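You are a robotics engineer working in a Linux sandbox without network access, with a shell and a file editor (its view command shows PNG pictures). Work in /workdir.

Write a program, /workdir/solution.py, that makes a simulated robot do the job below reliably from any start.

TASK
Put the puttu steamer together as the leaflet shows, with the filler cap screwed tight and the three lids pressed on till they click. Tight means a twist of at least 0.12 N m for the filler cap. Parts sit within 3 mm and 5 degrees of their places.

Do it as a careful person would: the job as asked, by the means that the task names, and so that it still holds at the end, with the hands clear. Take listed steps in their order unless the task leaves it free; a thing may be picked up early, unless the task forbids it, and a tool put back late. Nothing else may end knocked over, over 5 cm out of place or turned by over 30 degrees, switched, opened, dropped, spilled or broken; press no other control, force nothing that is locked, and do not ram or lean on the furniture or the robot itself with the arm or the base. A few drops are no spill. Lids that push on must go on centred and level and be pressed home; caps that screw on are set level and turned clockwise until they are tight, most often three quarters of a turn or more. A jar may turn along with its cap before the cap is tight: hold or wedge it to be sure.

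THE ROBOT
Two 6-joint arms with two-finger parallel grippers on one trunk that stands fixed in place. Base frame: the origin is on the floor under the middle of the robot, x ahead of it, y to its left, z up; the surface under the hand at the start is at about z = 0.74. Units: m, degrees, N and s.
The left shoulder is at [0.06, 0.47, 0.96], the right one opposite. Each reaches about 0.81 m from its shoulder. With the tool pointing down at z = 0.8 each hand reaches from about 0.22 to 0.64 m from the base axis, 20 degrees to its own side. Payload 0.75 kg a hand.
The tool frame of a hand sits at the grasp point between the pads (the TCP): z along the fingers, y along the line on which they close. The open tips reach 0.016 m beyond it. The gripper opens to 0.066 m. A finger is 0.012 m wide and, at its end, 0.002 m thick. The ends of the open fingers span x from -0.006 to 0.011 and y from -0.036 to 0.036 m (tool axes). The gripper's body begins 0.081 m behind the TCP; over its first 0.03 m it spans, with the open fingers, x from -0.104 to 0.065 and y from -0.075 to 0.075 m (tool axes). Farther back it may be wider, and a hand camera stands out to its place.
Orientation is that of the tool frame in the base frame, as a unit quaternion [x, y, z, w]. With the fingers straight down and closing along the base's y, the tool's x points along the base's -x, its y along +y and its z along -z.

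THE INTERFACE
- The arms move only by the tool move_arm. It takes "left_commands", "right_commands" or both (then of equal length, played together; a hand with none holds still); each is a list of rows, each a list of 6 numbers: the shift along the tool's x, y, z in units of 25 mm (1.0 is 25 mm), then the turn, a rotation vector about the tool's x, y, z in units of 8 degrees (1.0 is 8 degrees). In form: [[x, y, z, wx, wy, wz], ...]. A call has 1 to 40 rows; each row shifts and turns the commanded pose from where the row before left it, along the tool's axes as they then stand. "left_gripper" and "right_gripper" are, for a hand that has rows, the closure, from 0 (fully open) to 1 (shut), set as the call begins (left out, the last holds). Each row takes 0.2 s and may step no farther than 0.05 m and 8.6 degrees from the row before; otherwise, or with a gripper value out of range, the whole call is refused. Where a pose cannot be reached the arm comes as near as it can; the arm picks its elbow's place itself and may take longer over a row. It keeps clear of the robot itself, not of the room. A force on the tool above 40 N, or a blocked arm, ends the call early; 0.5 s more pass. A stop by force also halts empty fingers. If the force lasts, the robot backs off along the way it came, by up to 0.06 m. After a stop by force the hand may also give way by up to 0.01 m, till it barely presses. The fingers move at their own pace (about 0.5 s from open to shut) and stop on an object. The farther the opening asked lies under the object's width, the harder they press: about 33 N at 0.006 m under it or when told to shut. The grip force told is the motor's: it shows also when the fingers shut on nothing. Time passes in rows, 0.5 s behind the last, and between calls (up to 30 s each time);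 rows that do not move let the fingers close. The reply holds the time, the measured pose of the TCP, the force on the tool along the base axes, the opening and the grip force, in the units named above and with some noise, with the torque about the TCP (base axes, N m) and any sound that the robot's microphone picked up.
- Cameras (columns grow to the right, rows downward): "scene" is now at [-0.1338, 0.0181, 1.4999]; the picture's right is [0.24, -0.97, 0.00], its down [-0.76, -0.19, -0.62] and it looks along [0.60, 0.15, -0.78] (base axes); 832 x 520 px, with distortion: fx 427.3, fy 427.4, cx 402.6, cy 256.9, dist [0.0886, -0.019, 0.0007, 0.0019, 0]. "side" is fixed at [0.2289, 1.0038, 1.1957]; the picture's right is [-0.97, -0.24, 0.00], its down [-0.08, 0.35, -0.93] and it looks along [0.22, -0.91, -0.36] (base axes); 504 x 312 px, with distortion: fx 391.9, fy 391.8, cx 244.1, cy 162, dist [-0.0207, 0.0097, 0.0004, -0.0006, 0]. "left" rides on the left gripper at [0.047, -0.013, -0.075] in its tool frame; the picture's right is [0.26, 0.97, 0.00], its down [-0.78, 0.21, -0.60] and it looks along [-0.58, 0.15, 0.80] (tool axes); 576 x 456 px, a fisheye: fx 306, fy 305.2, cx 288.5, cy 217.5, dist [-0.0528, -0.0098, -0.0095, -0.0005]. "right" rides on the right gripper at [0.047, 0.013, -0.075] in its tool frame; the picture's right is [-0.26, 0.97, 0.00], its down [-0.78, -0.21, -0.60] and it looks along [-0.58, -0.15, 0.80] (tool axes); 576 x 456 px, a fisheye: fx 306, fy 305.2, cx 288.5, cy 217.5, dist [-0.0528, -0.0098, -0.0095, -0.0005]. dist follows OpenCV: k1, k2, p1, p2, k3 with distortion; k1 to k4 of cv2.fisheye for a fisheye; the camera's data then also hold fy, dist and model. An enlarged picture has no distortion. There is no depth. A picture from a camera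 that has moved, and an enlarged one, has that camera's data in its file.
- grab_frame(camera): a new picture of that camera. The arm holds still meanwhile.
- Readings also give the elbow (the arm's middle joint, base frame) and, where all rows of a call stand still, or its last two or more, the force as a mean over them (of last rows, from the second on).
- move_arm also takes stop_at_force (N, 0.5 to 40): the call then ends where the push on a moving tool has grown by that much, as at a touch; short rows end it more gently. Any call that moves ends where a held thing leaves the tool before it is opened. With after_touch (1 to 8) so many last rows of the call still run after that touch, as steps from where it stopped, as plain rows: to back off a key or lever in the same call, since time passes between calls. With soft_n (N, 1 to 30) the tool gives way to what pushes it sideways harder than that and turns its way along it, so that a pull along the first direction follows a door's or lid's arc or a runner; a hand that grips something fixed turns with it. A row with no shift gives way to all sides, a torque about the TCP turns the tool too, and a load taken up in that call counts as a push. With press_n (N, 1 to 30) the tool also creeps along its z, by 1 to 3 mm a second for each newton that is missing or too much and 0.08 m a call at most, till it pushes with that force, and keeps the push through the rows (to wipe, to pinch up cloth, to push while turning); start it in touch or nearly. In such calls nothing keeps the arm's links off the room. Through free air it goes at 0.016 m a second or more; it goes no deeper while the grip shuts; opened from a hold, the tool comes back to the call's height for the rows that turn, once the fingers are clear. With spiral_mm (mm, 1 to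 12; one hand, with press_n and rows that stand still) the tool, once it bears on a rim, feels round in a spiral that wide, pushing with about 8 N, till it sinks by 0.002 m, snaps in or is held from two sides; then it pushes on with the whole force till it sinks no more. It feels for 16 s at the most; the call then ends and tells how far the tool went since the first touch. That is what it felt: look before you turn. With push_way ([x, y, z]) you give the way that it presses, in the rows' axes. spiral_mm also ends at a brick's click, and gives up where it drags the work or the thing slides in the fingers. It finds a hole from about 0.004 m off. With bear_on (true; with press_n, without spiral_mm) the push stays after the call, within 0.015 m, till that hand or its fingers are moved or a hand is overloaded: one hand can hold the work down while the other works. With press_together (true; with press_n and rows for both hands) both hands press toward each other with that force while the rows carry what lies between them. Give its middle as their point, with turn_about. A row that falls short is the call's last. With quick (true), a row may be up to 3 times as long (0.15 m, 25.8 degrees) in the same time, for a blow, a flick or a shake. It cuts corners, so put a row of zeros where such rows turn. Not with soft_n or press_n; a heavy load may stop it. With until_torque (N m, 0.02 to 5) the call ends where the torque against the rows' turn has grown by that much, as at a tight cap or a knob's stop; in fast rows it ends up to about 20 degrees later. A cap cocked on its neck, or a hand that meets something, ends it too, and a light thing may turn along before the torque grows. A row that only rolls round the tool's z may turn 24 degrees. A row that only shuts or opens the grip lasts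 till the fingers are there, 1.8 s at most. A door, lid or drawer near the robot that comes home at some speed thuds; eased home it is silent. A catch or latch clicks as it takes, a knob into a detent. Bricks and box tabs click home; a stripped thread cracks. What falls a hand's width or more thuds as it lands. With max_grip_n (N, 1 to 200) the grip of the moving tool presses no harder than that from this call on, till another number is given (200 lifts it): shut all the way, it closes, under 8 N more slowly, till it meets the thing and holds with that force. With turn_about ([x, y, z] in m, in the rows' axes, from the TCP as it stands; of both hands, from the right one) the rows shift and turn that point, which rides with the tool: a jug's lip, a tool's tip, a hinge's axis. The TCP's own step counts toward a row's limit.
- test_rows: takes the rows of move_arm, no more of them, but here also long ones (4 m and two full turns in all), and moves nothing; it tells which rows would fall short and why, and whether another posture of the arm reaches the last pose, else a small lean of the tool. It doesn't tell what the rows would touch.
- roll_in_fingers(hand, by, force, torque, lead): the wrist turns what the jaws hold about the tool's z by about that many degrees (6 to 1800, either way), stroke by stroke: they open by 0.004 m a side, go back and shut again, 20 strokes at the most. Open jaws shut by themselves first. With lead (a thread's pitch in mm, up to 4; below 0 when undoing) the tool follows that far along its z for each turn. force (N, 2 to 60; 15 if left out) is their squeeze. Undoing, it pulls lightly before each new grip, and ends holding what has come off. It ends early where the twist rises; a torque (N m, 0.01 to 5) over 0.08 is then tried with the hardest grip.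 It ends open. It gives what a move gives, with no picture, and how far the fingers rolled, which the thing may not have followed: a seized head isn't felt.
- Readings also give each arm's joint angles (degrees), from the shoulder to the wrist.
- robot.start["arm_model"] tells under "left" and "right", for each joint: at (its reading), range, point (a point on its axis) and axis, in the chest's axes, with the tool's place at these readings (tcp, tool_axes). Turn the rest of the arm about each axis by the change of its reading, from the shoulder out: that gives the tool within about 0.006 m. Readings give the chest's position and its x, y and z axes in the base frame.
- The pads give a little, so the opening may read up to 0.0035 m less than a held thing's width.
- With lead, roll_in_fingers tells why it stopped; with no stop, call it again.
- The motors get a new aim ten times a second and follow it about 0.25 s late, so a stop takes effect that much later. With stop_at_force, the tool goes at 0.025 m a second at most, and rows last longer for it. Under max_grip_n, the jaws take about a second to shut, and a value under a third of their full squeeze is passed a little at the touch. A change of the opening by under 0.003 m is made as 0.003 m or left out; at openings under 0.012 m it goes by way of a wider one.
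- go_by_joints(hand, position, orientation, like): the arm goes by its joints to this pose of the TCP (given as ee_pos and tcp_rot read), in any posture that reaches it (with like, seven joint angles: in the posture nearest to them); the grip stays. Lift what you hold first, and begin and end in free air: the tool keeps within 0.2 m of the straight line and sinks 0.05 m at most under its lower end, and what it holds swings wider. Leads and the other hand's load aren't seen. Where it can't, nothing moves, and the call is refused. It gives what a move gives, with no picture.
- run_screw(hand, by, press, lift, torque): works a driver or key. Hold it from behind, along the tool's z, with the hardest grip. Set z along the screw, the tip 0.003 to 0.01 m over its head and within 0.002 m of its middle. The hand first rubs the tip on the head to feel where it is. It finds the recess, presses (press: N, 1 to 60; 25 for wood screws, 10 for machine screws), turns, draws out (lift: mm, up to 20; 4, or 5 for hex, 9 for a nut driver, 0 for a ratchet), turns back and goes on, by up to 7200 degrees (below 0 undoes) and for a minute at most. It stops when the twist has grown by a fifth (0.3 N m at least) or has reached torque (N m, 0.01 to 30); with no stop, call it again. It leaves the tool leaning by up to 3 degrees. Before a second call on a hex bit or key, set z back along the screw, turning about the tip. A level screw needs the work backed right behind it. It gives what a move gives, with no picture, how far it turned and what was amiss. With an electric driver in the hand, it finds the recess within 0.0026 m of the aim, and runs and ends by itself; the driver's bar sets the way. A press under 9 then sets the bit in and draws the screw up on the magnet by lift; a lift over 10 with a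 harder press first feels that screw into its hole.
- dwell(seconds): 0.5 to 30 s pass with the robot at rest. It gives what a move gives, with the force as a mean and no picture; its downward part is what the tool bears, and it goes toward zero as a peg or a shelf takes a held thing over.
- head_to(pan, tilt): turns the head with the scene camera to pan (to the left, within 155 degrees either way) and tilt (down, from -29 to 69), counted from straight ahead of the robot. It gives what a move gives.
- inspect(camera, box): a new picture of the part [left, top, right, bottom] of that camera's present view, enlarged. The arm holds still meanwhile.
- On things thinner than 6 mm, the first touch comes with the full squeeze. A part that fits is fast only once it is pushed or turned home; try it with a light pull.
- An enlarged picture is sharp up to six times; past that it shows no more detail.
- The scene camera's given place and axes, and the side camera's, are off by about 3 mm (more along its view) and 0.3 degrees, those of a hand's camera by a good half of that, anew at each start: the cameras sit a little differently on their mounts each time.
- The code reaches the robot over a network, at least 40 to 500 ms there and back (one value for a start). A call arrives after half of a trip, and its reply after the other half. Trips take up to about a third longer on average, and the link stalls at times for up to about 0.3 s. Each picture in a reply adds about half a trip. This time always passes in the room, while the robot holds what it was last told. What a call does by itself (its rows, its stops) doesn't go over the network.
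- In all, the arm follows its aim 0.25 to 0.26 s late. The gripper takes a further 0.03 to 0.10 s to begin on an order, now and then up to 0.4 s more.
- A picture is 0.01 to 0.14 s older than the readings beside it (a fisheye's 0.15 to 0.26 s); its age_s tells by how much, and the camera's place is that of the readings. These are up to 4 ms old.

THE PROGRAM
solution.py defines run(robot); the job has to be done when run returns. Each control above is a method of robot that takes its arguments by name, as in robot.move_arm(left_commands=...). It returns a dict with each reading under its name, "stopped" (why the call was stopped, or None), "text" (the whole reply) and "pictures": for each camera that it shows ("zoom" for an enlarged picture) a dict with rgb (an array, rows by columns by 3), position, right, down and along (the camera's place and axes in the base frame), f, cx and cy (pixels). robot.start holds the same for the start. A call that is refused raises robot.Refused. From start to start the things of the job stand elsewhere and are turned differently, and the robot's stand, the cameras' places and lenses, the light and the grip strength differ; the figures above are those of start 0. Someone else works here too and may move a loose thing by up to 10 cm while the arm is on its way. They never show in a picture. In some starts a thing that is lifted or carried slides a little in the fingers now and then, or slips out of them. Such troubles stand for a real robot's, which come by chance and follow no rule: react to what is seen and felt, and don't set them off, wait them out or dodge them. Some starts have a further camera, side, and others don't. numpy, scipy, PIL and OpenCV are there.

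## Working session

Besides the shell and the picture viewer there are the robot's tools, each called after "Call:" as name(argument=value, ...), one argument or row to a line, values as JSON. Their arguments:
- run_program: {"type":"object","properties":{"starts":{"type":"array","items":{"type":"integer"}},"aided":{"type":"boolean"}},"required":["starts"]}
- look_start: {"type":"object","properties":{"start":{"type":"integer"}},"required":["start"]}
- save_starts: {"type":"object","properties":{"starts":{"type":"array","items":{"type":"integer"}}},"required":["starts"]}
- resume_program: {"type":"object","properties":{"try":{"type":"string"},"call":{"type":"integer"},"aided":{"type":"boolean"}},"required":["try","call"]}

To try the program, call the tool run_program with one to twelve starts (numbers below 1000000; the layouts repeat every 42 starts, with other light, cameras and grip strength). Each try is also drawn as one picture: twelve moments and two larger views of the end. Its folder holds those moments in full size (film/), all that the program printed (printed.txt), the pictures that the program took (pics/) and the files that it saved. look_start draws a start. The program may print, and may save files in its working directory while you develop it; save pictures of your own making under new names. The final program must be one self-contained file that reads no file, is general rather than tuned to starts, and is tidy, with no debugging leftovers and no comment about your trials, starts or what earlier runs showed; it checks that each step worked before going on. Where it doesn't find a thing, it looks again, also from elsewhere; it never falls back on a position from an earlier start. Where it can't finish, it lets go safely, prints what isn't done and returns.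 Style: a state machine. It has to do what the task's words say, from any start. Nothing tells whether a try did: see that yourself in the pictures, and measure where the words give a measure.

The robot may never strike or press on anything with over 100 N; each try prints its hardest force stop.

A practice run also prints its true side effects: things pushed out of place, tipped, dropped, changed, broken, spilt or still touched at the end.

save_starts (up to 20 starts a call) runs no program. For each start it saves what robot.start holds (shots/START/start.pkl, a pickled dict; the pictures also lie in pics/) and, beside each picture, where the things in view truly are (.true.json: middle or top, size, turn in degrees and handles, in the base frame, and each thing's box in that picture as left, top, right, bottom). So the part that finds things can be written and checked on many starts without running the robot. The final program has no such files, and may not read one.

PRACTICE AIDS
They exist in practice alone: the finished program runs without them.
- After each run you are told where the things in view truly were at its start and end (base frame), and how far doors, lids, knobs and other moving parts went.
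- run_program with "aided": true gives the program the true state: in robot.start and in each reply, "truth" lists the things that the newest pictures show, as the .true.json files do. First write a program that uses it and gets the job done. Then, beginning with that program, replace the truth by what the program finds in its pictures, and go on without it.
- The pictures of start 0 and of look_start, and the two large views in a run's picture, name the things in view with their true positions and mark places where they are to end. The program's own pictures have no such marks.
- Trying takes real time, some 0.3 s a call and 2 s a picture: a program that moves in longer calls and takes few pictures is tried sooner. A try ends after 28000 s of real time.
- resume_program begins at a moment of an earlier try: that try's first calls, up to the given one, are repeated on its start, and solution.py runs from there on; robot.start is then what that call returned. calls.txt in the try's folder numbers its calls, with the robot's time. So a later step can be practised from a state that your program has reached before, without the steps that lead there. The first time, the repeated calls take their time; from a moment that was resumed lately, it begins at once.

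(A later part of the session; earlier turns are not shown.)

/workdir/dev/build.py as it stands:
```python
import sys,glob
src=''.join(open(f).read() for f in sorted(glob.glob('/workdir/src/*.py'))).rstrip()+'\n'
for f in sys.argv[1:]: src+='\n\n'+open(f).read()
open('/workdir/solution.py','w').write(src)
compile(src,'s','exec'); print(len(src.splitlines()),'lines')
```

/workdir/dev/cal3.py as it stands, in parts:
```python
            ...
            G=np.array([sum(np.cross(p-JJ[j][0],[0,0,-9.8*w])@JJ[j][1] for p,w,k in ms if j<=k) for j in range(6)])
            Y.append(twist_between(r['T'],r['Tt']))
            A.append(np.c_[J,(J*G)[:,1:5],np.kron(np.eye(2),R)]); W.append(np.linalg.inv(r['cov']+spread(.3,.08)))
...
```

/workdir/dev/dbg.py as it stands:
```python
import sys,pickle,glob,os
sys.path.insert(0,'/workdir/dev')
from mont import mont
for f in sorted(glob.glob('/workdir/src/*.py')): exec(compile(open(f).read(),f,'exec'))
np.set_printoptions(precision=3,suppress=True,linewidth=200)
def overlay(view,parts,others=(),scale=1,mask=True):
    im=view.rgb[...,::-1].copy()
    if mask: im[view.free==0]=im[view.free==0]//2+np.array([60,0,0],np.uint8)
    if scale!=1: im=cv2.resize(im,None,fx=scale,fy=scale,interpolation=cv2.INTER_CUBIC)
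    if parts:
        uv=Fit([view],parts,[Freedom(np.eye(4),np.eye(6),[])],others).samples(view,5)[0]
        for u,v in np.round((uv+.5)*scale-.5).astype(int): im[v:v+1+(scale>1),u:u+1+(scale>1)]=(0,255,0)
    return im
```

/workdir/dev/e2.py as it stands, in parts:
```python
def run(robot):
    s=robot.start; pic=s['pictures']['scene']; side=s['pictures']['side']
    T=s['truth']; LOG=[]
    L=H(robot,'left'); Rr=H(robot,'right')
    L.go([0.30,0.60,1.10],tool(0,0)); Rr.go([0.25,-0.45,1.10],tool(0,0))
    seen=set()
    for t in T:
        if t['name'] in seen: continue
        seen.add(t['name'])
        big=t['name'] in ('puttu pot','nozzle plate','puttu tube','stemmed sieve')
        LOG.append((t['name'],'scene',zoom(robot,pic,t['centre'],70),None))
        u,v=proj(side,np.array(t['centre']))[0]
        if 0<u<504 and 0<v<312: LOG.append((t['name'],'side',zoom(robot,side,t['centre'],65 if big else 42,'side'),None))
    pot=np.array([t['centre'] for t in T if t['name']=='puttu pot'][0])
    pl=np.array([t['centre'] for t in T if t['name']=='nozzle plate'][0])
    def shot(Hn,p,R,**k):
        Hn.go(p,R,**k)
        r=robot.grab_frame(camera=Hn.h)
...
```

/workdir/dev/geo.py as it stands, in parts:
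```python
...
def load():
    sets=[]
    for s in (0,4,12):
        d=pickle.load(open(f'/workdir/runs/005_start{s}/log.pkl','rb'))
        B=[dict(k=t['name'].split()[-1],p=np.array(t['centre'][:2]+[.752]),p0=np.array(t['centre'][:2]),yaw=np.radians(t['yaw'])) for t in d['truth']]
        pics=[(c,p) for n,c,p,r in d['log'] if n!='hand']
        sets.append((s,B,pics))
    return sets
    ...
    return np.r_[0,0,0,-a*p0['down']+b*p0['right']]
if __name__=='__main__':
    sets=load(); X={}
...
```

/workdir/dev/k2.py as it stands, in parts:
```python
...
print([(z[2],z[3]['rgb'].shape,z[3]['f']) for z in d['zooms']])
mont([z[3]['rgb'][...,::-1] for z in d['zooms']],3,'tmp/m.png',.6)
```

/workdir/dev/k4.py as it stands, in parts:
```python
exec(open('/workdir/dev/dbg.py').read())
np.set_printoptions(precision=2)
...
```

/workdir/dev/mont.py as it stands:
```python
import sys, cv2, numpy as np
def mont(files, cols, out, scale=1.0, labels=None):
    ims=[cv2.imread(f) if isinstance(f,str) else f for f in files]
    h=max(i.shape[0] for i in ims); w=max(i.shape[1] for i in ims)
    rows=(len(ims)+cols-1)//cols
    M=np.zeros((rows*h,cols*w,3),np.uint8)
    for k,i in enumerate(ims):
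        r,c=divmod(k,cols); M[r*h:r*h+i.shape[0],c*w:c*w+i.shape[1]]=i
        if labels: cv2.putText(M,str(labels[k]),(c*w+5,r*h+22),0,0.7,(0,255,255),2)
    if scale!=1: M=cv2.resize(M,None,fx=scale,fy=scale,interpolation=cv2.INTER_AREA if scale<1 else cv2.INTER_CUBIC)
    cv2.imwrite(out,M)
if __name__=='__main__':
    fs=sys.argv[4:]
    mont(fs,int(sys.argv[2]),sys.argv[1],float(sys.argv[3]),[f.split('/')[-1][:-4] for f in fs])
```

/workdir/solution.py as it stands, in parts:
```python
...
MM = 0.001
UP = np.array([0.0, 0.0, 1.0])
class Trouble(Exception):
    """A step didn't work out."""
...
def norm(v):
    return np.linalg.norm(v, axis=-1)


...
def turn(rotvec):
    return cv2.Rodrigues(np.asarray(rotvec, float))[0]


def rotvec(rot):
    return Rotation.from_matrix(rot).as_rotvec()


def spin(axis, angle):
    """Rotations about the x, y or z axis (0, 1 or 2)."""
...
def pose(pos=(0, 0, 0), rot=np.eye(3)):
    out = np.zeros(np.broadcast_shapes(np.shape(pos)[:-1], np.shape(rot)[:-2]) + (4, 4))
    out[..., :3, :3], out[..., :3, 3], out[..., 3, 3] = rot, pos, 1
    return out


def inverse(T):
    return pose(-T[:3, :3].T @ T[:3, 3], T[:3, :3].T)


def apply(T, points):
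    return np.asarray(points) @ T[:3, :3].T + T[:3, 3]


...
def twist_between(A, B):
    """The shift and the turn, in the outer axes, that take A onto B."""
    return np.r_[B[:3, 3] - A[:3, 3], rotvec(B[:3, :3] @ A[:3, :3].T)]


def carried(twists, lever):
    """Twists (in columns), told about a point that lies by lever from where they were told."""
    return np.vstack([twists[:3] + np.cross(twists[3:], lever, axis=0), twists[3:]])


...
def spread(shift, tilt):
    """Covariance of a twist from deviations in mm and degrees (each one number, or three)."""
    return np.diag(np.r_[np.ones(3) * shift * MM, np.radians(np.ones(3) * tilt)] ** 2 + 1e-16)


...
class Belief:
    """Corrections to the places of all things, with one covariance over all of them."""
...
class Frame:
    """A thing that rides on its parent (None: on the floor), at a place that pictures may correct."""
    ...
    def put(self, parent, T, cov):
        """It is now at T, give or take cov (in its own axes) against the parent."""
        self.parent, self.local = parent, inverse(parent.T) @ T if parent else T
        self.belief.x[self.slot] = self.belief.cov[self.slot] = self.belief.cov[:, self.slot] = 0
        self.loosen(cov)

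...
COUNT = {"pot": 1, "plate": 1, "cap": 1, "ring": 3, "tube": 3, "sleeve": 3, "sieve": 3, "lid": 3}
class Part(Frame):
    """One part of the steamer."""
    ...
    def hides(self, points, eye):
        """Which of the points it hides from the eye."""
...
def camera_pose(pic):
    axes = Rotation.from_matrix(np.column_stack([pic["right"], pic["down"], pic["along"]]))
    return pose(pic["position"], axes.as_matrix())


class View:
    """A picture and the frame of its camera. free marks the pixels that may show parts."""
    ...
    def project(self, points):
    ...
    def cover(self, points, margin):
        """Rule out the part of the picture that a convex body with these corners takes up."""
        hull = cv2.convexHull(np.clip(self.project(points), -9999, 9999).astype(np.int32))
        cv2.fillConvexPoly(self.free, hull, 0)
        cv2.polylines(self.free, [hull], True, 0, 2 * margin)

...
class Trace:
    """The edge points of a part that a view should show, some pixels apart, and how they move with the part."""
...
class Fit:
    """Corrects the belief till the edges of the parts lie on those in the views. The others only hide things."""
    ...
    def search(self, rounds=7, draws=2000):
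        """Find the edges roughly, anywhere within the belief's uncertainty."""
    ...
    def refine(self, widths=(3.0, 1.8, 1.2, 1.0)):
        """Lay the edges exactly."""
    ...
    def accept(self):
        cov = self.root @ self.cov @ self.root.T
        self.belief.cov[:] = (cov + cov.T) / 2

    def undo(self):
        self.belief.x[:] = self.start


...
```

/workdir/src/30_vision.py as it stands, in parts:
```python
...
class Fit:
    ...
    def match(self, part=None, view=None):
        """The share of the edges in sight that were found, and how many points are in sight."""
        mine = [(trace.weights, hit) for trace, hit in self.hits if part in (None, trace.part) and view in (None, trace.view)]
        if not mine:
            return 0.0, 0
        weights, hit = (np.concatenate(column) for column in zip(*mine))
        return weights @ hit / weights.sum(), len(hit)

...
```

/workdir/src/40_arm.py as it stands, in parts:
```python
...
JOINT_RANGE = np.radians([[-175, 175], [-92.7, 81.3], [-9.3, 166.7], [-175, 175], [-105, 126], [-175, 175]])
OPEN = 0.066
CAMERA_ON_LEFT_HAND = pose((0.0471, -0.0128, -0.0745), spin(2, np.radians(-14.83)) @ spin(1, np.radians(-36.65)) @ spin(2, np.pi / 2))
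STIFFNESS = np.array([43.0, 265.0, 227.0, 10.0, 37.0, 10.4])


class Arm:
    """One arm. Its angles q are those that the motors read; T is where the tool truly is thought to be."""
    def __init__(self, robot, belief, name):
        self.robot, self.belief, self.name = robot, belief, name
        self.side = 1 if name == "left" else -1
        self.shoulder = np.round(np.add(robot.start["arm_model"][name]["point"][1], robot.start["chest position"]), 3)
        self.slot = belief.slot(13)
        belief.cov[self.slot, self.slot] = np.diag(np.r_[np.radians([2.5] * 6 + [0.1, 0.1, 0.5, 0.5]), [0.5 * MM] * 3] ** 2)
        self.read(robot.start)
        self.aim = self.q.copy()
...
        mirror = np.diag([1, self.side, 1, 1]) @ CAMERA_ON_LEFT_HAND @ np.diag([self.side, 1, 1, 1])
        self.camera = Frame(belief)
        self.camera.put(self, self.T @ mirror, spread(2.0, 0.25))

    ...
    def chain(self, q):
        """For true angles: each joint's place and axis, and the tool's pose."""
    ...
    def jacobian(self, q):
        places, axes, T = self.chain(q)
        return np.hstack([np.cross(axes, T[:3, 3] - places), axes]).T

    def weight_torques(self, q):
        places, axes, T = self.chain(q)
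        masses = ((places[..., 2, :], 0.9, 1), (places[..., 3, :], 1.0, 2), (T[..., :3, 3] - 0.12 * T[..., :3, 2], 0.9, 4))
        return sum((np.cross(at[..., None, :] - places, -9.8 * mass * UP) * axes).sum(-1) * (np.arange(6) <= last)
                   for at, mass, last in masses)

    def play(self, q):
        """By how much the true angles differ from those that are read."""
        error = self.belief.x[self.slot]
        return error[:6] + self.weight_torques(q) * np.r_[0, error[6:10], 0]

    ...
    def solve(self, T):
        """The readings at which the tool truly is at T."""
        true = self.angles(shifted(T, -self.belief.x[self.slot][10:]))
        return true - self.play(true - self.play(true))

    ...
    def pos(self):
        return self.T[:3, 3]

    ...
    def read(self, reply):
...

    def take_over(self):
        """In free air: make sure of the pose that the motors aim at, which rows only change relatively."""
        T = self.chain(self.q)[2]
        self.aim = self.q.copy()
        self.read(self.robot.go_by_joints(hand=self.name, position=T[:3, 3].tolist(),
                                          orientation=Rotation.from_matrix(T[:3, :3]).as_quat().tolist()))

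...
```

```bash
cd /workdir
python3 - <<'E'
s=open('/workdir/src/40_arm.py').read()
s=s.replace('''STIFFNESS = np.array([43.0, 265.0, 227.0, 10.0, 37.0, 10.4])
''','''STIFFNESS = np.array([63.0, 370.0, 330.0, 15.0, 55.0, 15.0])  # N m per radian
FRICTION = np.radians([0.13, 0.68, 0.38, 0.15, 0.17, 0.12])  # how far a moving joint trails its aim
SAG = np.radians([0.0, 0.112, 0.078, 0.0, 0.15, 0.0])  # how far it hangs under its aim, per N m of weight
CREEP = np.array([5.0, 22.0, 20.0])  # s in which the first three joints creep up to an aim within their friction

# A finger's sections (z, x from, x to, thickness) and the boxes of the gripper's body (x, y, z ranges), mm in tool axes.
FINGER = np.array([(16, -4, 8, 2), (-15, -14, 18, 13), (-42, -23, 27, 23), (-55, -25, 35, 26), (-80, -22, 24, 26)])
BODY = [((-33, 33), (-75, 75), (-125, -81)), ((-35, 35), (-50, 50), (-215, -125)),
        ((25, 67), (-33, 33), (-115, -72)), ((-104, -25), (-30, 30), (-140, -83))]


def finger_pieces(gap):
    """The corners of convex pieces that make up the two fingers, in the tool's frame."""
    sections = [np.array([(x * MM, side * (gap / 2 + y * MM), z * MM) for x in (x0, x1) for y in (0, thick)])
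                for side in (1, -1) for z, x0, x1, thick in FINGER]
    return [np.linspace(sections[k], sections[k + 1], 7) for k in range(len(sections) - 1) if k != len(FINGER) - 1]


def finger_points(gap):
    corners = np.concatenate(finger_pieces(gap))
    return np.concatenate([corners, (corners[:, :2] + corners[:, 2:]) / 2], 1).reshape(-1, 3)


def box_points(box):
    grid = np.stack(np.meshgrid(*(np.linspace(low, high, (high - low) // 15 + 2) for low, high in box)), -1).reshape(-1, 3)
    return grid[((grid == grid.min(0)) | (grid == grid.max(0))).any(1)] * MM


BODY_POINTS = np.vstack([box_points(box) for box in BODY])
''')
s=s.replace('''        self.middle = np.radians([0.0, -0.95, -0.4, 0.0, -0.15, 0.0])
        self.friction = np.radians([0.13, 0.65, 0.4, 0.22, 0.23, 0.22])
''','''        self.bias, self.closure, self.load = np.zeros(6), 0.0, None
''')
s=s[:s.index('    def take_over')]+'''    def call(self, control, **arguments):
        reply = getattr(self.robot, control)(**arguments)
        self.read(reply)
        self.belief.cov[self.slot, self.slot] += np.diag(np.r_[np.radians([0.006] * 3 + [0.012] * 3), [0] * 4, [0.05 * MM] * 3] ** 2)
        return reply

    def take_over(self):
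        """In free air: make sure of the pose that the motors aim at, which rows only change relatively."""
        self.aim = self.q + self.hang(self.q)
        T = self.chain(self.aim)[2]
        self.call("go_by_joints", hand=self.name, position=T[:3, 3].tolist(),
                  orientation=Rotation.from_matrix(T[:3, :3]).as_quat().tolist())
        self.sure = True

    def send(self, aims, **options):
        """Give the motors these angles, one set a row."""
        options[self.name + "_gripper"] = self.closure
        for first in range(0, len(aims), 40):
            poses = self.chain(np.vstack([self.aim, aims[first:first + 40]]))[2]
            steps = [inverse(before) @ after for before, after in zip(poses, poses[1:])]
            options[self.name + "_commands"] = [np.r_[step[:3, 3] / 0.025, np.degrees(rotvec(step[:3, :3])) / 8].tolist()
                                                for step in steps]
            reply = self.call("move_arm", **options)
            self.aim = np.array(aims[first:first + 40][-1])
            if reply["stopped"]:
                self.aim, self.sure = self.q + self.hang(self.q), False
                raise Trouble(f"the {self.name} arm was stopped: {reply['stopped']}")
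        return reply

    def hang(self, q):
        """The lead at which no joint is strained."""
        return self.bias - SAG * self.weight_torques(q)

    def follow(self, path, speed=0.15, free=True):
        """Go through these readings, leading each joint by its friction, and come to rest unstrained."""
        path = np.vstack([self.q, path])
        fine = np.vstack([np.linspace(a, b, 12)[:-1] for a, b in zip(path, path[1:])] + [path[-1]])
        poses = self.chain(fine)[2]
        turned = np.arccos(np.clip(((poses[1:, :3, :3] * poses[:-1, :3, :3]).sum((1, 2)) - 1) / 2, -1, 1))
        rows = np.maximum(norm(np.diff(poses[:, :3, 3], axis=0)) / (0.2 * speed), turned / min(speed, 0.125))
        clock = np.r_[0, np.cumsum(rows + 1e-9)]
        times = np.linspace(0, clock[-1], int(np.ceil(clock[-1])) + 1)
        times = np.r_[times[:-1], times[-1] - 0.3 * (times[-1] - times[-2]), times[-1]]
        path = np.column_stack([np.interp(times, clock, joint) for joint in fine.T])
        way = np.sign(np.diff(path, axis=0)) * (np.ptp(path, axis=0) > 0.4 * FRICTION.min())
        aims = path + self.hang(path) + np.vstack([way[0], way]) * FRICTION
        rest = path[-1] + self.hang(path[-1])
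        reply = self.send(np.vstack([np.linspace(self.aim, aims[0], 2 + int(abs(aims[0] - self.aim).max() / 0.03))[1:],
                                     aims[1:], aims[-1], aims[-1], rest]))
        if free:
            moved = np.ptp(path, axis=0) > 2 * FRICTION
            self.bias += 0.25 * moved * np.clip(path[-1] - self.q, -0.01, 0.01)
        return reply

    def line(self, T):
        """The readings along a straight way from here to the tool pose T."""
        start = self.T
        twist = twist_between(start, T)
        shares = np.linspace(0, 1, 2 + int(norm(twist[:3]) / 0.01 + norm(twist[3:]) / 0.05))[1:]
        path = self.solve(np.array([pose(start[:3, 3] + s * twist[:3], turn(s * twist[3:]) @ start[:3, :3]) for s in shares]))
        if not within_range(path, 0.5).all():
            raise Trouble(f"the {self.name} arm doesn't reach there")
        return path

    def settle(self, point, goal, within):
        """Bring a point of the tool's frame to the goal with the first three joints, whose last bit is crept."""
        for _ in range(10):
            now = apply(self.T, point)
            miss = goal - now
            if norm(miss * (1, 1, 0.4)) < within:
                break
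            step = np.linalg.solve(carried(self.jacobian(self.q), now - self.pos)[:3, :3], miss)
            jump = abs(step) > 0.5 * FRICTION[:3]
            lead = np.where(jump, step + np.sign(step) * FRICTION[:3], np.clip(step * CREEP / 3, -FRICTION[:3], FRICTION[:3]) * 0.85)
            base, hold = (self.q + self.hang(self.q))[:3], self.aim[3:]
            self.send([np.r_[base + lead, hold]] * (3 if jump.any() else 15) + [np.r_[base + step, hold]])
        return norm((goal - apply(self.T, point))[:2])

    def pause(self, rows=3, **options):
        return self.send([self.aim] * rows, **options)

    def open_to(self, gap):
        self.closure = float(np.clip(1 - gap / OPEN, 0, 1))
        self.pause(3)

    def shut(self, force):
        self.closure = 1.0
        self.pause(10 if force < 8 else 6, max_grip_n=force)


def within_range(q, margin):
    return ((q > JOINT_RANGE[:, 0] + np.radians(margin)) & (q < JOINT_RANGE[:, 1] - np.radians(margin))).all(-1)


'''
open('/workdir/src/40_arm.py','w').write(s)
E
cat > src/50_scene.py <<'E'
# ---------------------------------------------------------------- finding the parts and keeping track of them

WORK_AREA = (0.18, 0.74), (-0.45, 0.69)
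BOARD_HEIGHT = 0.75
STANDING = spread((2.5, 2.5, 0.4), 0.15)
TINT = {"ring": (25, 7, 0.45, 9), "cap": (7, 14, 0.3, 9), "sleeve": (28, 49.5, 0.2, 9)}


class Scene:
    """The arms, the cameras and the parts that have been found."""

    def __init__(self, robot):
        self.robot, self.belief = robot, Belief()
        self.left, self.right = self.arms = [Arm(robot, self.belief, name) for name in ("left", "right")]
        self.head, self.board = Frame(self.belief), Frame(self.belief)
        self.board.put(None, pose(UP * BOARD_HEIGHT), spread((0, 0, 5), 0))
        self.parts = []
        self.missing = [Part(self.belief, kind) for kind, count in COUNT.items() for _ in range(count)]
        self.overview = None

    def all(self, kind):
        return [part for part in self.parts if part.kind == kind]

    # -- pictures

    def aim_head(self):
        way = np.r_[np.mean(WORK_AREA, 1), BOARD_HEIGHT] - self.robot.start["pictures"]["scene"]["position"]
        self.robot.head_to(pan=float(np.degrees(np.arctan2(way[1], way[0]))),
                           tilt=float(np.degrees(np.arctan2(-way[2], norm(way[:2])))))
        self.robot.dwell(seconds=0.5)
        pic = self.robot.grab_frame(camera="scene")["pictures"]["scene"]
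        self.head.put(None, camera_pose(pic), spread(3, 0.3))
        self.overview = View(pic, self.head)

    def zoom(self, points):
        """An enlarged picture from the head that takes in these points, without what the arms hide."""
        uv, size = self.overview.project(points), self.overview.size
        half = np.minimum(max((np.ptp(uv, axis=0) / size).max(), 1 / 6), 1) * size / 2
        middle = np.clip((uv.min(0) + uv.max(0)) / 2, half, size - half)
        box = np.r_[middle - half, middle + half].round().astype(int).tolist()
        view = View(self.robot.inspect(camera="scene", box=box)["pictures"]["zoom"], self.head)
        for arm in self.arms:
            places = arm.chain(arm.q + arm.play(arm.q))[0]
            for piece in finger_pieces(arm.gap) + [box_points(box) for box in BODY]:
                view.cover(apply(arm.T, piece.reshape(-1, 3)), 3)
            for link in (places[1:3], places[2:4]):
                view.cover((link[:, None] + 0.045 * np.vstack([np.eye(3), -np.eye(3)])).reshape(-1, 3), 3)
        return view

    def zoom_on(self, parts, margin=0.015):
        outline = np.vstack([part.outline(self.head.pos, 15)[0] for part in parts])
        return self.zoom((outline[:, None] + margin * np.vstack([np.eye(3), -np.eye(3)])).reshape(-1, 3))

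    def hand_view(self, arm):
        view = View(self.robot.grab_frame(camera=arm.name)["pictures"][arm.name], arm.camera)
        for piece in finger_pieces(arm.gap):
            view.cover(apply(arm.T, piece.reshape(-1, 3)), 4)
        return view

    # -- the search

    def stand(self, part, pos, cov=STANDING, yaw=0.0):
        part.put(self.board, pose(np.r_[pos[:2], self.board.pos[2]], spin(2, yaw)), cov)

    def spots(self, view, part, area):
        """The places in an area where the view has most edges like those of the part standing there."""
        cell, grid = 0.05, np.linspace(-0.025, 0.025, 21)
        twists = np.zeros((6, grid.size ** 2))
        twists[:2] = np.reshape(np.meshgrid(grid, grid), (2, -1))
        found = []
        for x, y in itertools.product(*(np.arange(low + cell / 2, high + cell / 2, cell) for low, high in area)):
            self.stand(part, (x, y))
            points, ways, weights = part.outline(self.head.pos, 14 if part.kind in ("pot", "plate") else 6)
            keep = ~part.hides(points, self.head.pos)
            if part.kind == "plate":
                keep &= abs(norm((points - part.pos)[:, :2]) - 0.05) > 0.03
            trace = Trace(view, part, points[keep], ways[keep], weights[keep])
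            scores = trace.scores(twists, 2) / trace.weights.sum()
            found.append((scores.max(), np.array([x, y]) + twists[:2, scores.argmax()]))
        return sorted(found, key=lambda spot: -spot[0])


E
cat > dev/s1.py <<'E'
exec(open('/workdir/dev/dbg.py').read())
import time,json
NAME={'puttu pot':'pot','nozzle plate':'plate','sealing ring':'ring','puttu tube':'tube','coir sleeve':'sleeve','stemmed sieve':'sieve','filler cap':'cap','tube lid':'lid'}
def truth(s):
    T=json.load(open(f'shots/{s%42}/pics/000_scene.true.json')); T=T if isinstance(T,list) else T['things']
    return [(NAME[t['name']],np.array(t['centre'])) for t in T if t['name'] in NAME]
class Fake:
    def __init__(s,st): s.start=st
if __name__=='__main__':
  for f in sorted(glob.glob('runs/00[6-9]*/log.pkl'))[:9:2]:
    s=int(f.split('start')[1].split('/')[0]); d=pickle.load(open(f,'rb')); S=Scene(Fake(d['start'])); S.head.put(None,camera_pose(d['scene']),spread(3,.3))
    V=[(View(z[3],S.head),((z[0]-.14,z[0]+.14),(z[1]-.19,z[1]+.19))) for z in d['zooms']]; Tr=truth(s); t0=time.time()
    for kind in COUNT:
        p=[p for p in S.missing if p.kind==kind][0]; F=sorted([x for v,a in V for x in S.spots(v,p,a)],key=lambda x:-x[0]); out=[]
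        for sc,xy in F:
            if all(norm(xy-o[1])>.012 for o in out): out.append((sc,xy))
            if len(out)>=COUNT[kind]+3: break
        def lab(xy):
            k,c=min(Tr,key=lambda t:norm(t[1][:2]-xy)); e=norm(c[:2]-xy); return ('*' if k==kind and e<.02 else k if e<.03 else '-')
        print(s,kind,' '.join(f'{sc:.2f}{lab(xy)}' for sc,xy in out))
    print(time.time()-t0)
E
python3 dev/s1.py
```

```text
0 pot 0.73* 0.47- 0.45* 0.45-
0 plate 0.74* 0.48- 0.40- 0.37pot
0 cap 0.72* 0.56- 0.53- 0.52-
0 ring 0.84* 0.84* 0.83* 0.73- 0.70- 0.68-
0 tube 0.84* 0.78* 0.76* 0.50- 0.48- 0.47-
0 sleeve 0.82* 0.82* 0.79- 0.78- 0.77* 0.77-
0 sieve 0.78* 0.73* 0.69* 0.40ring 0.40ring 0.38ring
0 lid 0.85- 0.84- 0.81* 0.59- 0.59- 0.57sleeve
4.761488914489746
2 pot 0.78* 0.54- 0.50- 0.48*
2 plate 0.75* 0.48- 0.34- 0.34pot
2 cap 0.83* 0.57- 0.56- 0.55-
2 ring 0.89* 0.89* 0.88* 0.75- 0.70- 0.66sleeve
2 tube 0.81* 0.78* 0.74* 0.49- 0.48- 0.48lid
2 sleeve 0.84* 0.80- 0.78* 0.76- 0.76* 0.74-
2 sieve 0.75* 0.75* 0.72* 0.46* 0.42ring 0.40ring
2 lid 0.88- 0.86- 0.85* 0.58- 0.58ring 0.57ring
5.446126699447632
4 pot 0.79* 0.44- 0.44- 0.40-
4 plate 0.78* 0.48- 0.41- 0.37*
4 cap 0.74* 0.56- 0.54- 0.53-
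4 ring 0.87* 0.87* 0.87* 0.72- 0.71- 0.67-
4 tube 0.82* 0.79* 0.70* 0.55- 0.50- 0.48sleeve
4 sleeve 0.86* 0.84* 0.81- 0.77* 0.76- 0.72-
4 sieve 0.79* 0.74* 0.73* 0.40ring 0.40ring 0.39-
4 lid 0.86- 0.83- 0.80* 0.61- 0.58ring 0.58ring
4.4987242221832275
6 pot 0.79* 0.49- 0.47- 0.44*
6 plate 0.75* 0.48- 0.35pot 0.31-
6 cap 0.75* 0.53- 0.50- 0.48-
6 ring 0.89* 0.88* 0.87* 0.74- 0.67- 0.63-
6 tube 0.82* 0.81* 0.76* 0.56- 0.46- 0.46-
6 sleeve 0.84* 0.81- 0.78- 0.78* 0.74* 0.71-
6 sieve 0.77* 0.76* 0.73* 0.43ring 0.42ring 0.39ring
6 lid 0.86- 0.84* 0.81- 0.58ring 0.57- 0.57ring
4.5684733390808105
8 pot 0.77* 0.47- 0.38- 0.31-
8 plate 0.74* 0.47- 0.35pot 0.31-
8 cap 0.72* 0.57- 0.51- 0.50-
8 ring 0.86* 0.85* 0.84* 0.72- 0.66- 0.63-
8 tube 0.81* 0.81* 0.73* 0.49- 0.47- 0.46lid
8 sleeve 0.80* 0.79* 0.75- 0.74* 0.73- 0.61-
8 sieve 0.72* 0.70* 0.64* 0.41ring 0.40ring 0.38ring
8 lid 0.85- 0.83- 0.82* 0.59- 0.56ring 0.55-
4.290977478027344
```

```bash
cd /workdir; cat > dev/s2.py <<'E'
__name__='x'; exec(open('/workdir/dev/s1.py').read())
ims=[]
for f in sorted(glob.glob('runs/00[6-9]*/log.pkl'))[:9]:
    s=int(f.split('start')[1].split('/')[0]); d=pickle.load(open(f,'rb')); S=Scene(Fake(d['start'])); S.head.put(None,camera_pose(d['scene']),spread(3,.3))
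    V=[(View(z[3],S.head),((z[0]-.14,z[0]+.14),(z[1]-.19,z[1]+.19))) for z in d['zooms']]; Tr=truth(s); t0=time.time()
    ims.append(d['zooms'][3][3]['rgb'][...,::-1]); line=''
    for kind in COUNT:
        p=[p for p in S.missing if p.kind==kind][0]; F=sorted([x+(v,) for v,a in V for x in S.spots(v,p,a)],key=lambda x:-x[0]); out=[]
        for sc,xy,v in F:
            if all(norm(xy-o[1])>.012 for o in out): out.append((sc,xy,v))
            if len(out)>=COUNT[kind]+2: break
        def lab(xy):
            k,c=min(Tr,key=lambda t:norm(t[1][:2]-xy)); e=norm(c[:2]-xy); return ('*' if k==kind and e<.02 else k if e<.03 else '-')
        o=[]
        for sc,xy,v in out:
            S.stand(p,xy,spread((2.5,2.5,.4),(.15,.15,35 if kind=='plate' else .1))); ft=Fit([v],[p])
            if kind=='plate': ft.search()
            ft.refine(); o.append(f'{ft.match()[0]:.2f}{lab(xy)}'); ft.undo()
        line+=' | '+kind+' '+' '.join(o)
    print(s,line)
mont(ims,3,'tmp/m.png',.55)
E
python3 dev/s2.py
```

```text
0  | pot 0.99* 0.46- 0.49* | plate 0.92* 0.34- 0.34- | cap 0.94* 0.76- 0.76- | ring 0.97* 0.98* 0.98* 0.54- 0.65- | tube 0.97* 0.95* 0.98* 0.48- 0.53- | sleeve 0.94* 0.97* 0.77- 0.76- 0.98* | sieve 0.96* 0.99* 0.98* 0.40ring 0.43ring | lid 0.99- 0.96- 0.99* 0.67- 0.74-
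1  | pot 0.98* 0.50* 0.45- | plate 0.37* 0.35- 0.32- | cap 0.97* 0.64- 0.60- | ring 0.99* 0.98* 1.00* 0.65- 0.69- | tube 0.95* 0.96* 0.97* 0.49- 0.57- | sleeve 0.96* 0.99* 0.81- 0.98* 0.76- | sieve 0.99* 0.98* 0.98* 0.44ring 0.44ring | lid 0.99- 0.99* 0.96- 0.81- 0.66-
2  | pot 1.00* 0.45- 0.37- | plate 0.94* 0.36- 0.36- | cap 0.98* 0.66- 0.63- | ring 0.97* 0.99* 0.99* 0.55- 0.56- | tube 0.96* 0.99* 0.91* 0.58- 0.59- | sleeve 0.97* 0.81- 0.98* 0.70- 0.97* | sieve 0.98* 0.99* 0.97* 0.59* 0.39ring | lid 0.98- 0.98- 0.98* 0.72- 0.78ring
3  | pot 1.00* 0.48- 0.41- | plate 0.93* 0.42- 0.41- | cap 0.97* 0.69- 0.83- | ring 0.99* 0.99* 0.97* 0.77- 0.61- | tube 0.96* 0.98* 0.58- 0.62- 0.56- | sleeve 0.79- 0.94* 0.99* 0.74- 0.93* | sieve 0.96* 0.99* 0.98* 0.52ring 0.42- | lid 0.99- 0.98- 0.98* 0.73- 0.79-
4  | pot 0.99* 0.35- 0.37- | plate 0.47* 0.33- 0.35- | cap 0.94* 0.63- 0.52- | ring 0.97* 0.98* 0.97* 0.60- 0.65- | tube 0.96* 0.96* 0.93* 0.52- 0.55- | sleeve 0.93* 0.98* 0.77- 0.94* 0.79- | sieve 1.00* 0.99* 0.95* 0.42ring 0.44ring | lid 0.97- 0.98- 0.97* 0.76- 0.68ring
5  | pot 0.98* 0.59* 0.47- | plate 0.94* 0.36- 0.27pot | cap 0.97* 0.73- 0.71- | ring 0.99* 0.97* 0.98* 0.66- 0.61- | tube 0.98* 0.98* 0.94* 0.50- 0.59- | sleeve 0.96* 0.99* 0.98* 0.67- 0.68- | sieve 0.99* 1.00* 0.96* 0.62sieve 0.50ring | lid 0.99* 0.95- 1.00- 0.80ring 0.75ring
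6  | pot 0.99* 0.41- 0.35- | plate 0.94* 0.36- 0.34pot | cap 0.98* 0.48- 0.48- | ring 0.98* 0.98* 0.98* 0.61- 0.69- | tube 0.95* 0.95* 0.94* 0.53- 0.57- | sleeve 0.92* 0.80- 0.75- 0.99* 0.92* | sieve 0.98* 0.97* 0.95* 0.27ring 0.38ring | lid 1.00- 0.99* 0.96- 0.64ring 0.72-
7  | pot 1.00* 0.45- 0.41- | plate 0.92* 0.27- 0.28- | cap 1.00* 0.53- 0.69- | ring 0.97* 0.97* 0.98* 0.69- 0.67- | tube 0.99* 0.98* 0.98* 0.58- 0.48- | sleeve 0.98* 0.99* 0.85- 0.78- 0.95* | sieve 0.95* 0.97* 0.95* 0.40- 0.42ring | lid 0.98- 0.98- 0.99* 0.79- 0.78-
8  | pot 1.00* 0.45- 0.51- | plate 0.46* 0.40- 0.40pot | cap 0.98* 0.75- 0.63- | ring 0.99* 0.99* 0.99* 0.59- 0.78- | tube 0.95* 0.97* 0.97* 0.55- 0.62- | sleeve 0.99* 0.97* 0.77- 0.97* 0.77- | sieve 0.96* 0.98* 0.98* 0.40ring 0.53ring | lid 1.00- 0.98- 0.98* 0.78- 0.72ring
```

View /workdir/tmp/m.png

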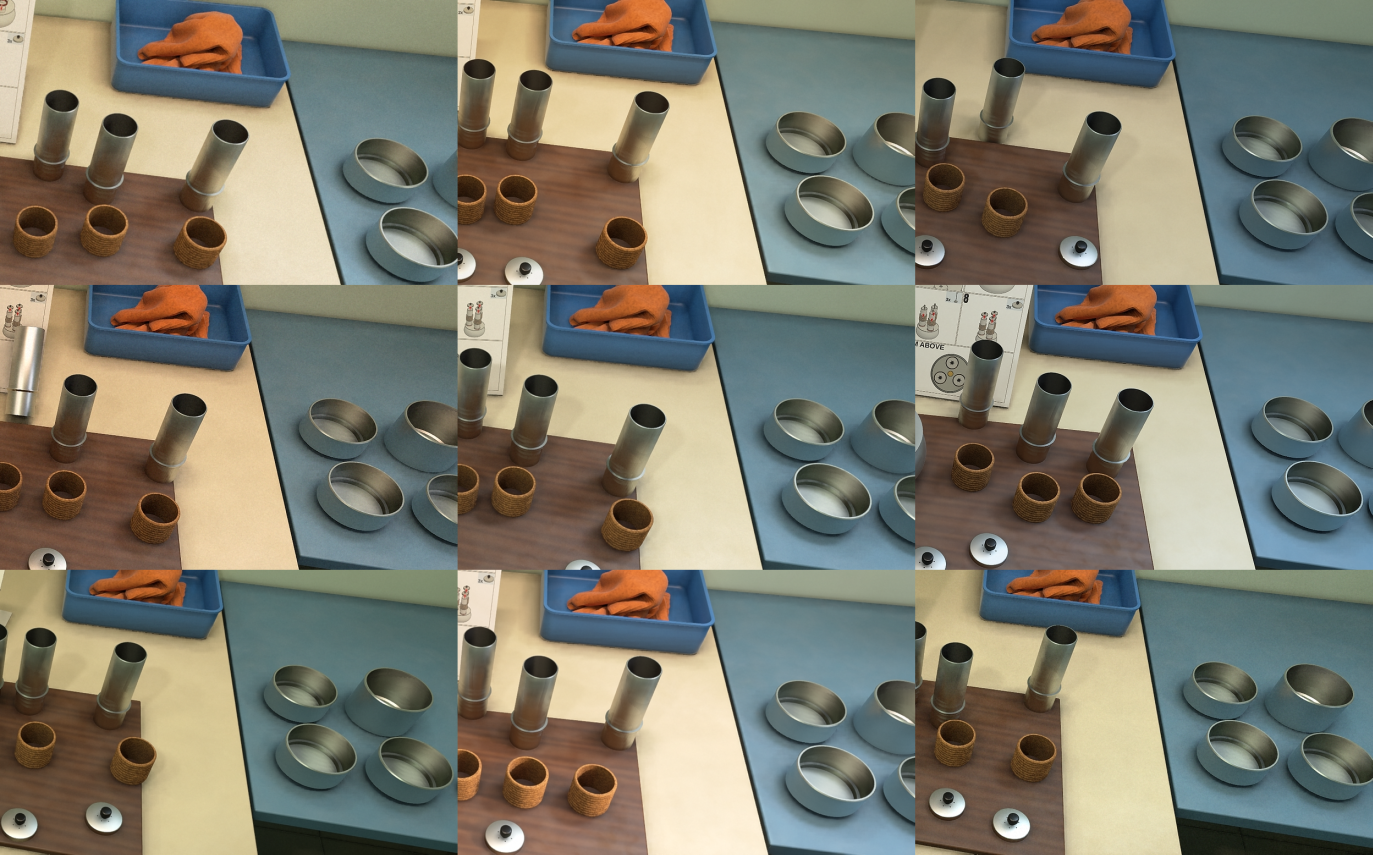

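```bash
cd /workdir; sed 's#/workdir/src/#/workdir/src_old/#' dev/dbg.py > dev/dbg_old.py; sed -i 's#dev/dbg.py#dev/dbg_old.py#' dev/cal2.py; python3 dev/cal3.py | grep -v out; cat > /tmp/c.py <<'E'
s=open('/workdir/dev/cal3.py').read()
s=s.replace("Y.append(twist_between(r['T'],r['Tt']))","M=pose((0.0471,-0.0128,-0.0745),turn([0,0,np.radians(-14.83)])@turn([0,np.radians(-36.65),0])@turn([0,0,np.pi/2])); sd_=1 if h=='left' else -1; M=np.diag([1,sd_,1,1])@M@np.diag([sd_,1,1,1]); Y.append(twist_between(r['T'],r['cam']@inverse(M)))")
exec(s)
E
python3 /tmp/c.py | grep -v out
```

```text
0 left q [-1.47  0.28 -0.61  3.61  1.27  2.55] g [-0.01 -0.01 -0.45  0.28] m [ 2.   0.8 -0.2] [-0.25 -0.06 -0.01] res [0.37 0.43 0.14 0.08 0.07 0.05]
0 right q [-0.19  0.32  0.1  -0.19  0.4  -1.26] g [-0.02 -0.05 -0.1  -0.23] m [0.7 1.1 0.5] [-0.04  0.19 -0.01] res [0.32 0.2  0.29 0.07 0.12 0.07]
4 left q [ 0.25 -0.54  0.74 -0.29 -0.78 -1.55] g [ 0.01 -0.02  0.41  0.76] m [-0.5 -0.8 -0.1] [-0.07  0.07  0.01] res [0.36 0.34 0.39 0.09 0.06 0.13]
4 right q [-1.15 -0.81  0.79  3.22 -0.12  0.55] g [-0.    0.01 -0.    0.13] m [ 1.8  1.2 -0.2] [0.08 0.22 0.  ] res [0.06 0.   0.17 0.02 0.06 0.07]
12 left q [-1.11 -0.63  0.25  2.99 -0.31 -3.68] g [0.02 0.01 0.03 0.11] m [ 1.3  0.3 -1.5] [-0.24 -0.08  0.02] res [0.25 0.36 0.3  0.09 0.07 0.05]
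12 right q [-0.75 -0.21  0.03  1.15  0.29 -1.74] g [-0.02  0.   -0.04  0.64] m [ 3.2  1.2 -1.6] [-0.06  0.09 -0.01] res [0.59 0.22 0.27 0.06 0.14 0.04]
0 left q [-1.53  0.69 -0.14  3.43  0.98  2.52] g [-0.05 -0.08 -0.65 -0.47] m [ 1.9  1.1 -1.6] [-0.32 -0.08 -0.01] res [0.41 0.49 0.19 0.12 0.15 0.08]
0 right q [-0.09  0.68  0.04 -0.05  0.43 -1.2 ] g [-0.06 -0.03 -0.01 -0.46] m [-0.   0.8  0.6] [-0.03  0.1  -0.01] res [0.32 0.22 0.3  0.09 0.12 0.09]
4 left q [ 0.2  -0.94  0.71 -0.11 -0.74 -1.59] g [0.05 0.01 0.07 0.71] m [-0.5 -0.4 -0.4] [-0.08  0.09  0.01] res [0.34 0.32 0.27 0.06 0.05 0.13]
4 right q [-1.16 -0.99  1.11  3.33 -0.12  0.51] g [-0.    0.01 -0.01  0.15] m [ 1.7  0.9 -0.3] [0.08 0.23 0.  ] res [0.05 0.01 0.1  0.03 0.03 0.02]
12 left q [-1.19 -0.63  0.51  2.97 -0.44 -3.68] g [ 0.02 -0.02  0.4  -0.18] m [ 1.4  0.7 -2. ] [-0.21 -0.1   0.02] res [0.23 0.23 0.18 0.09 0.07 0.03]
12 right q [-0.72 -0.02  0.44  1.37  0.2  -1.85] g [-0.04 -0.04  0.1   0.89] m [ 2.8  1.1 -2.4] [ 0.06  0.01 -0.01] res [0.32 0.39 0.18 0.09 0.11 0.03]
```

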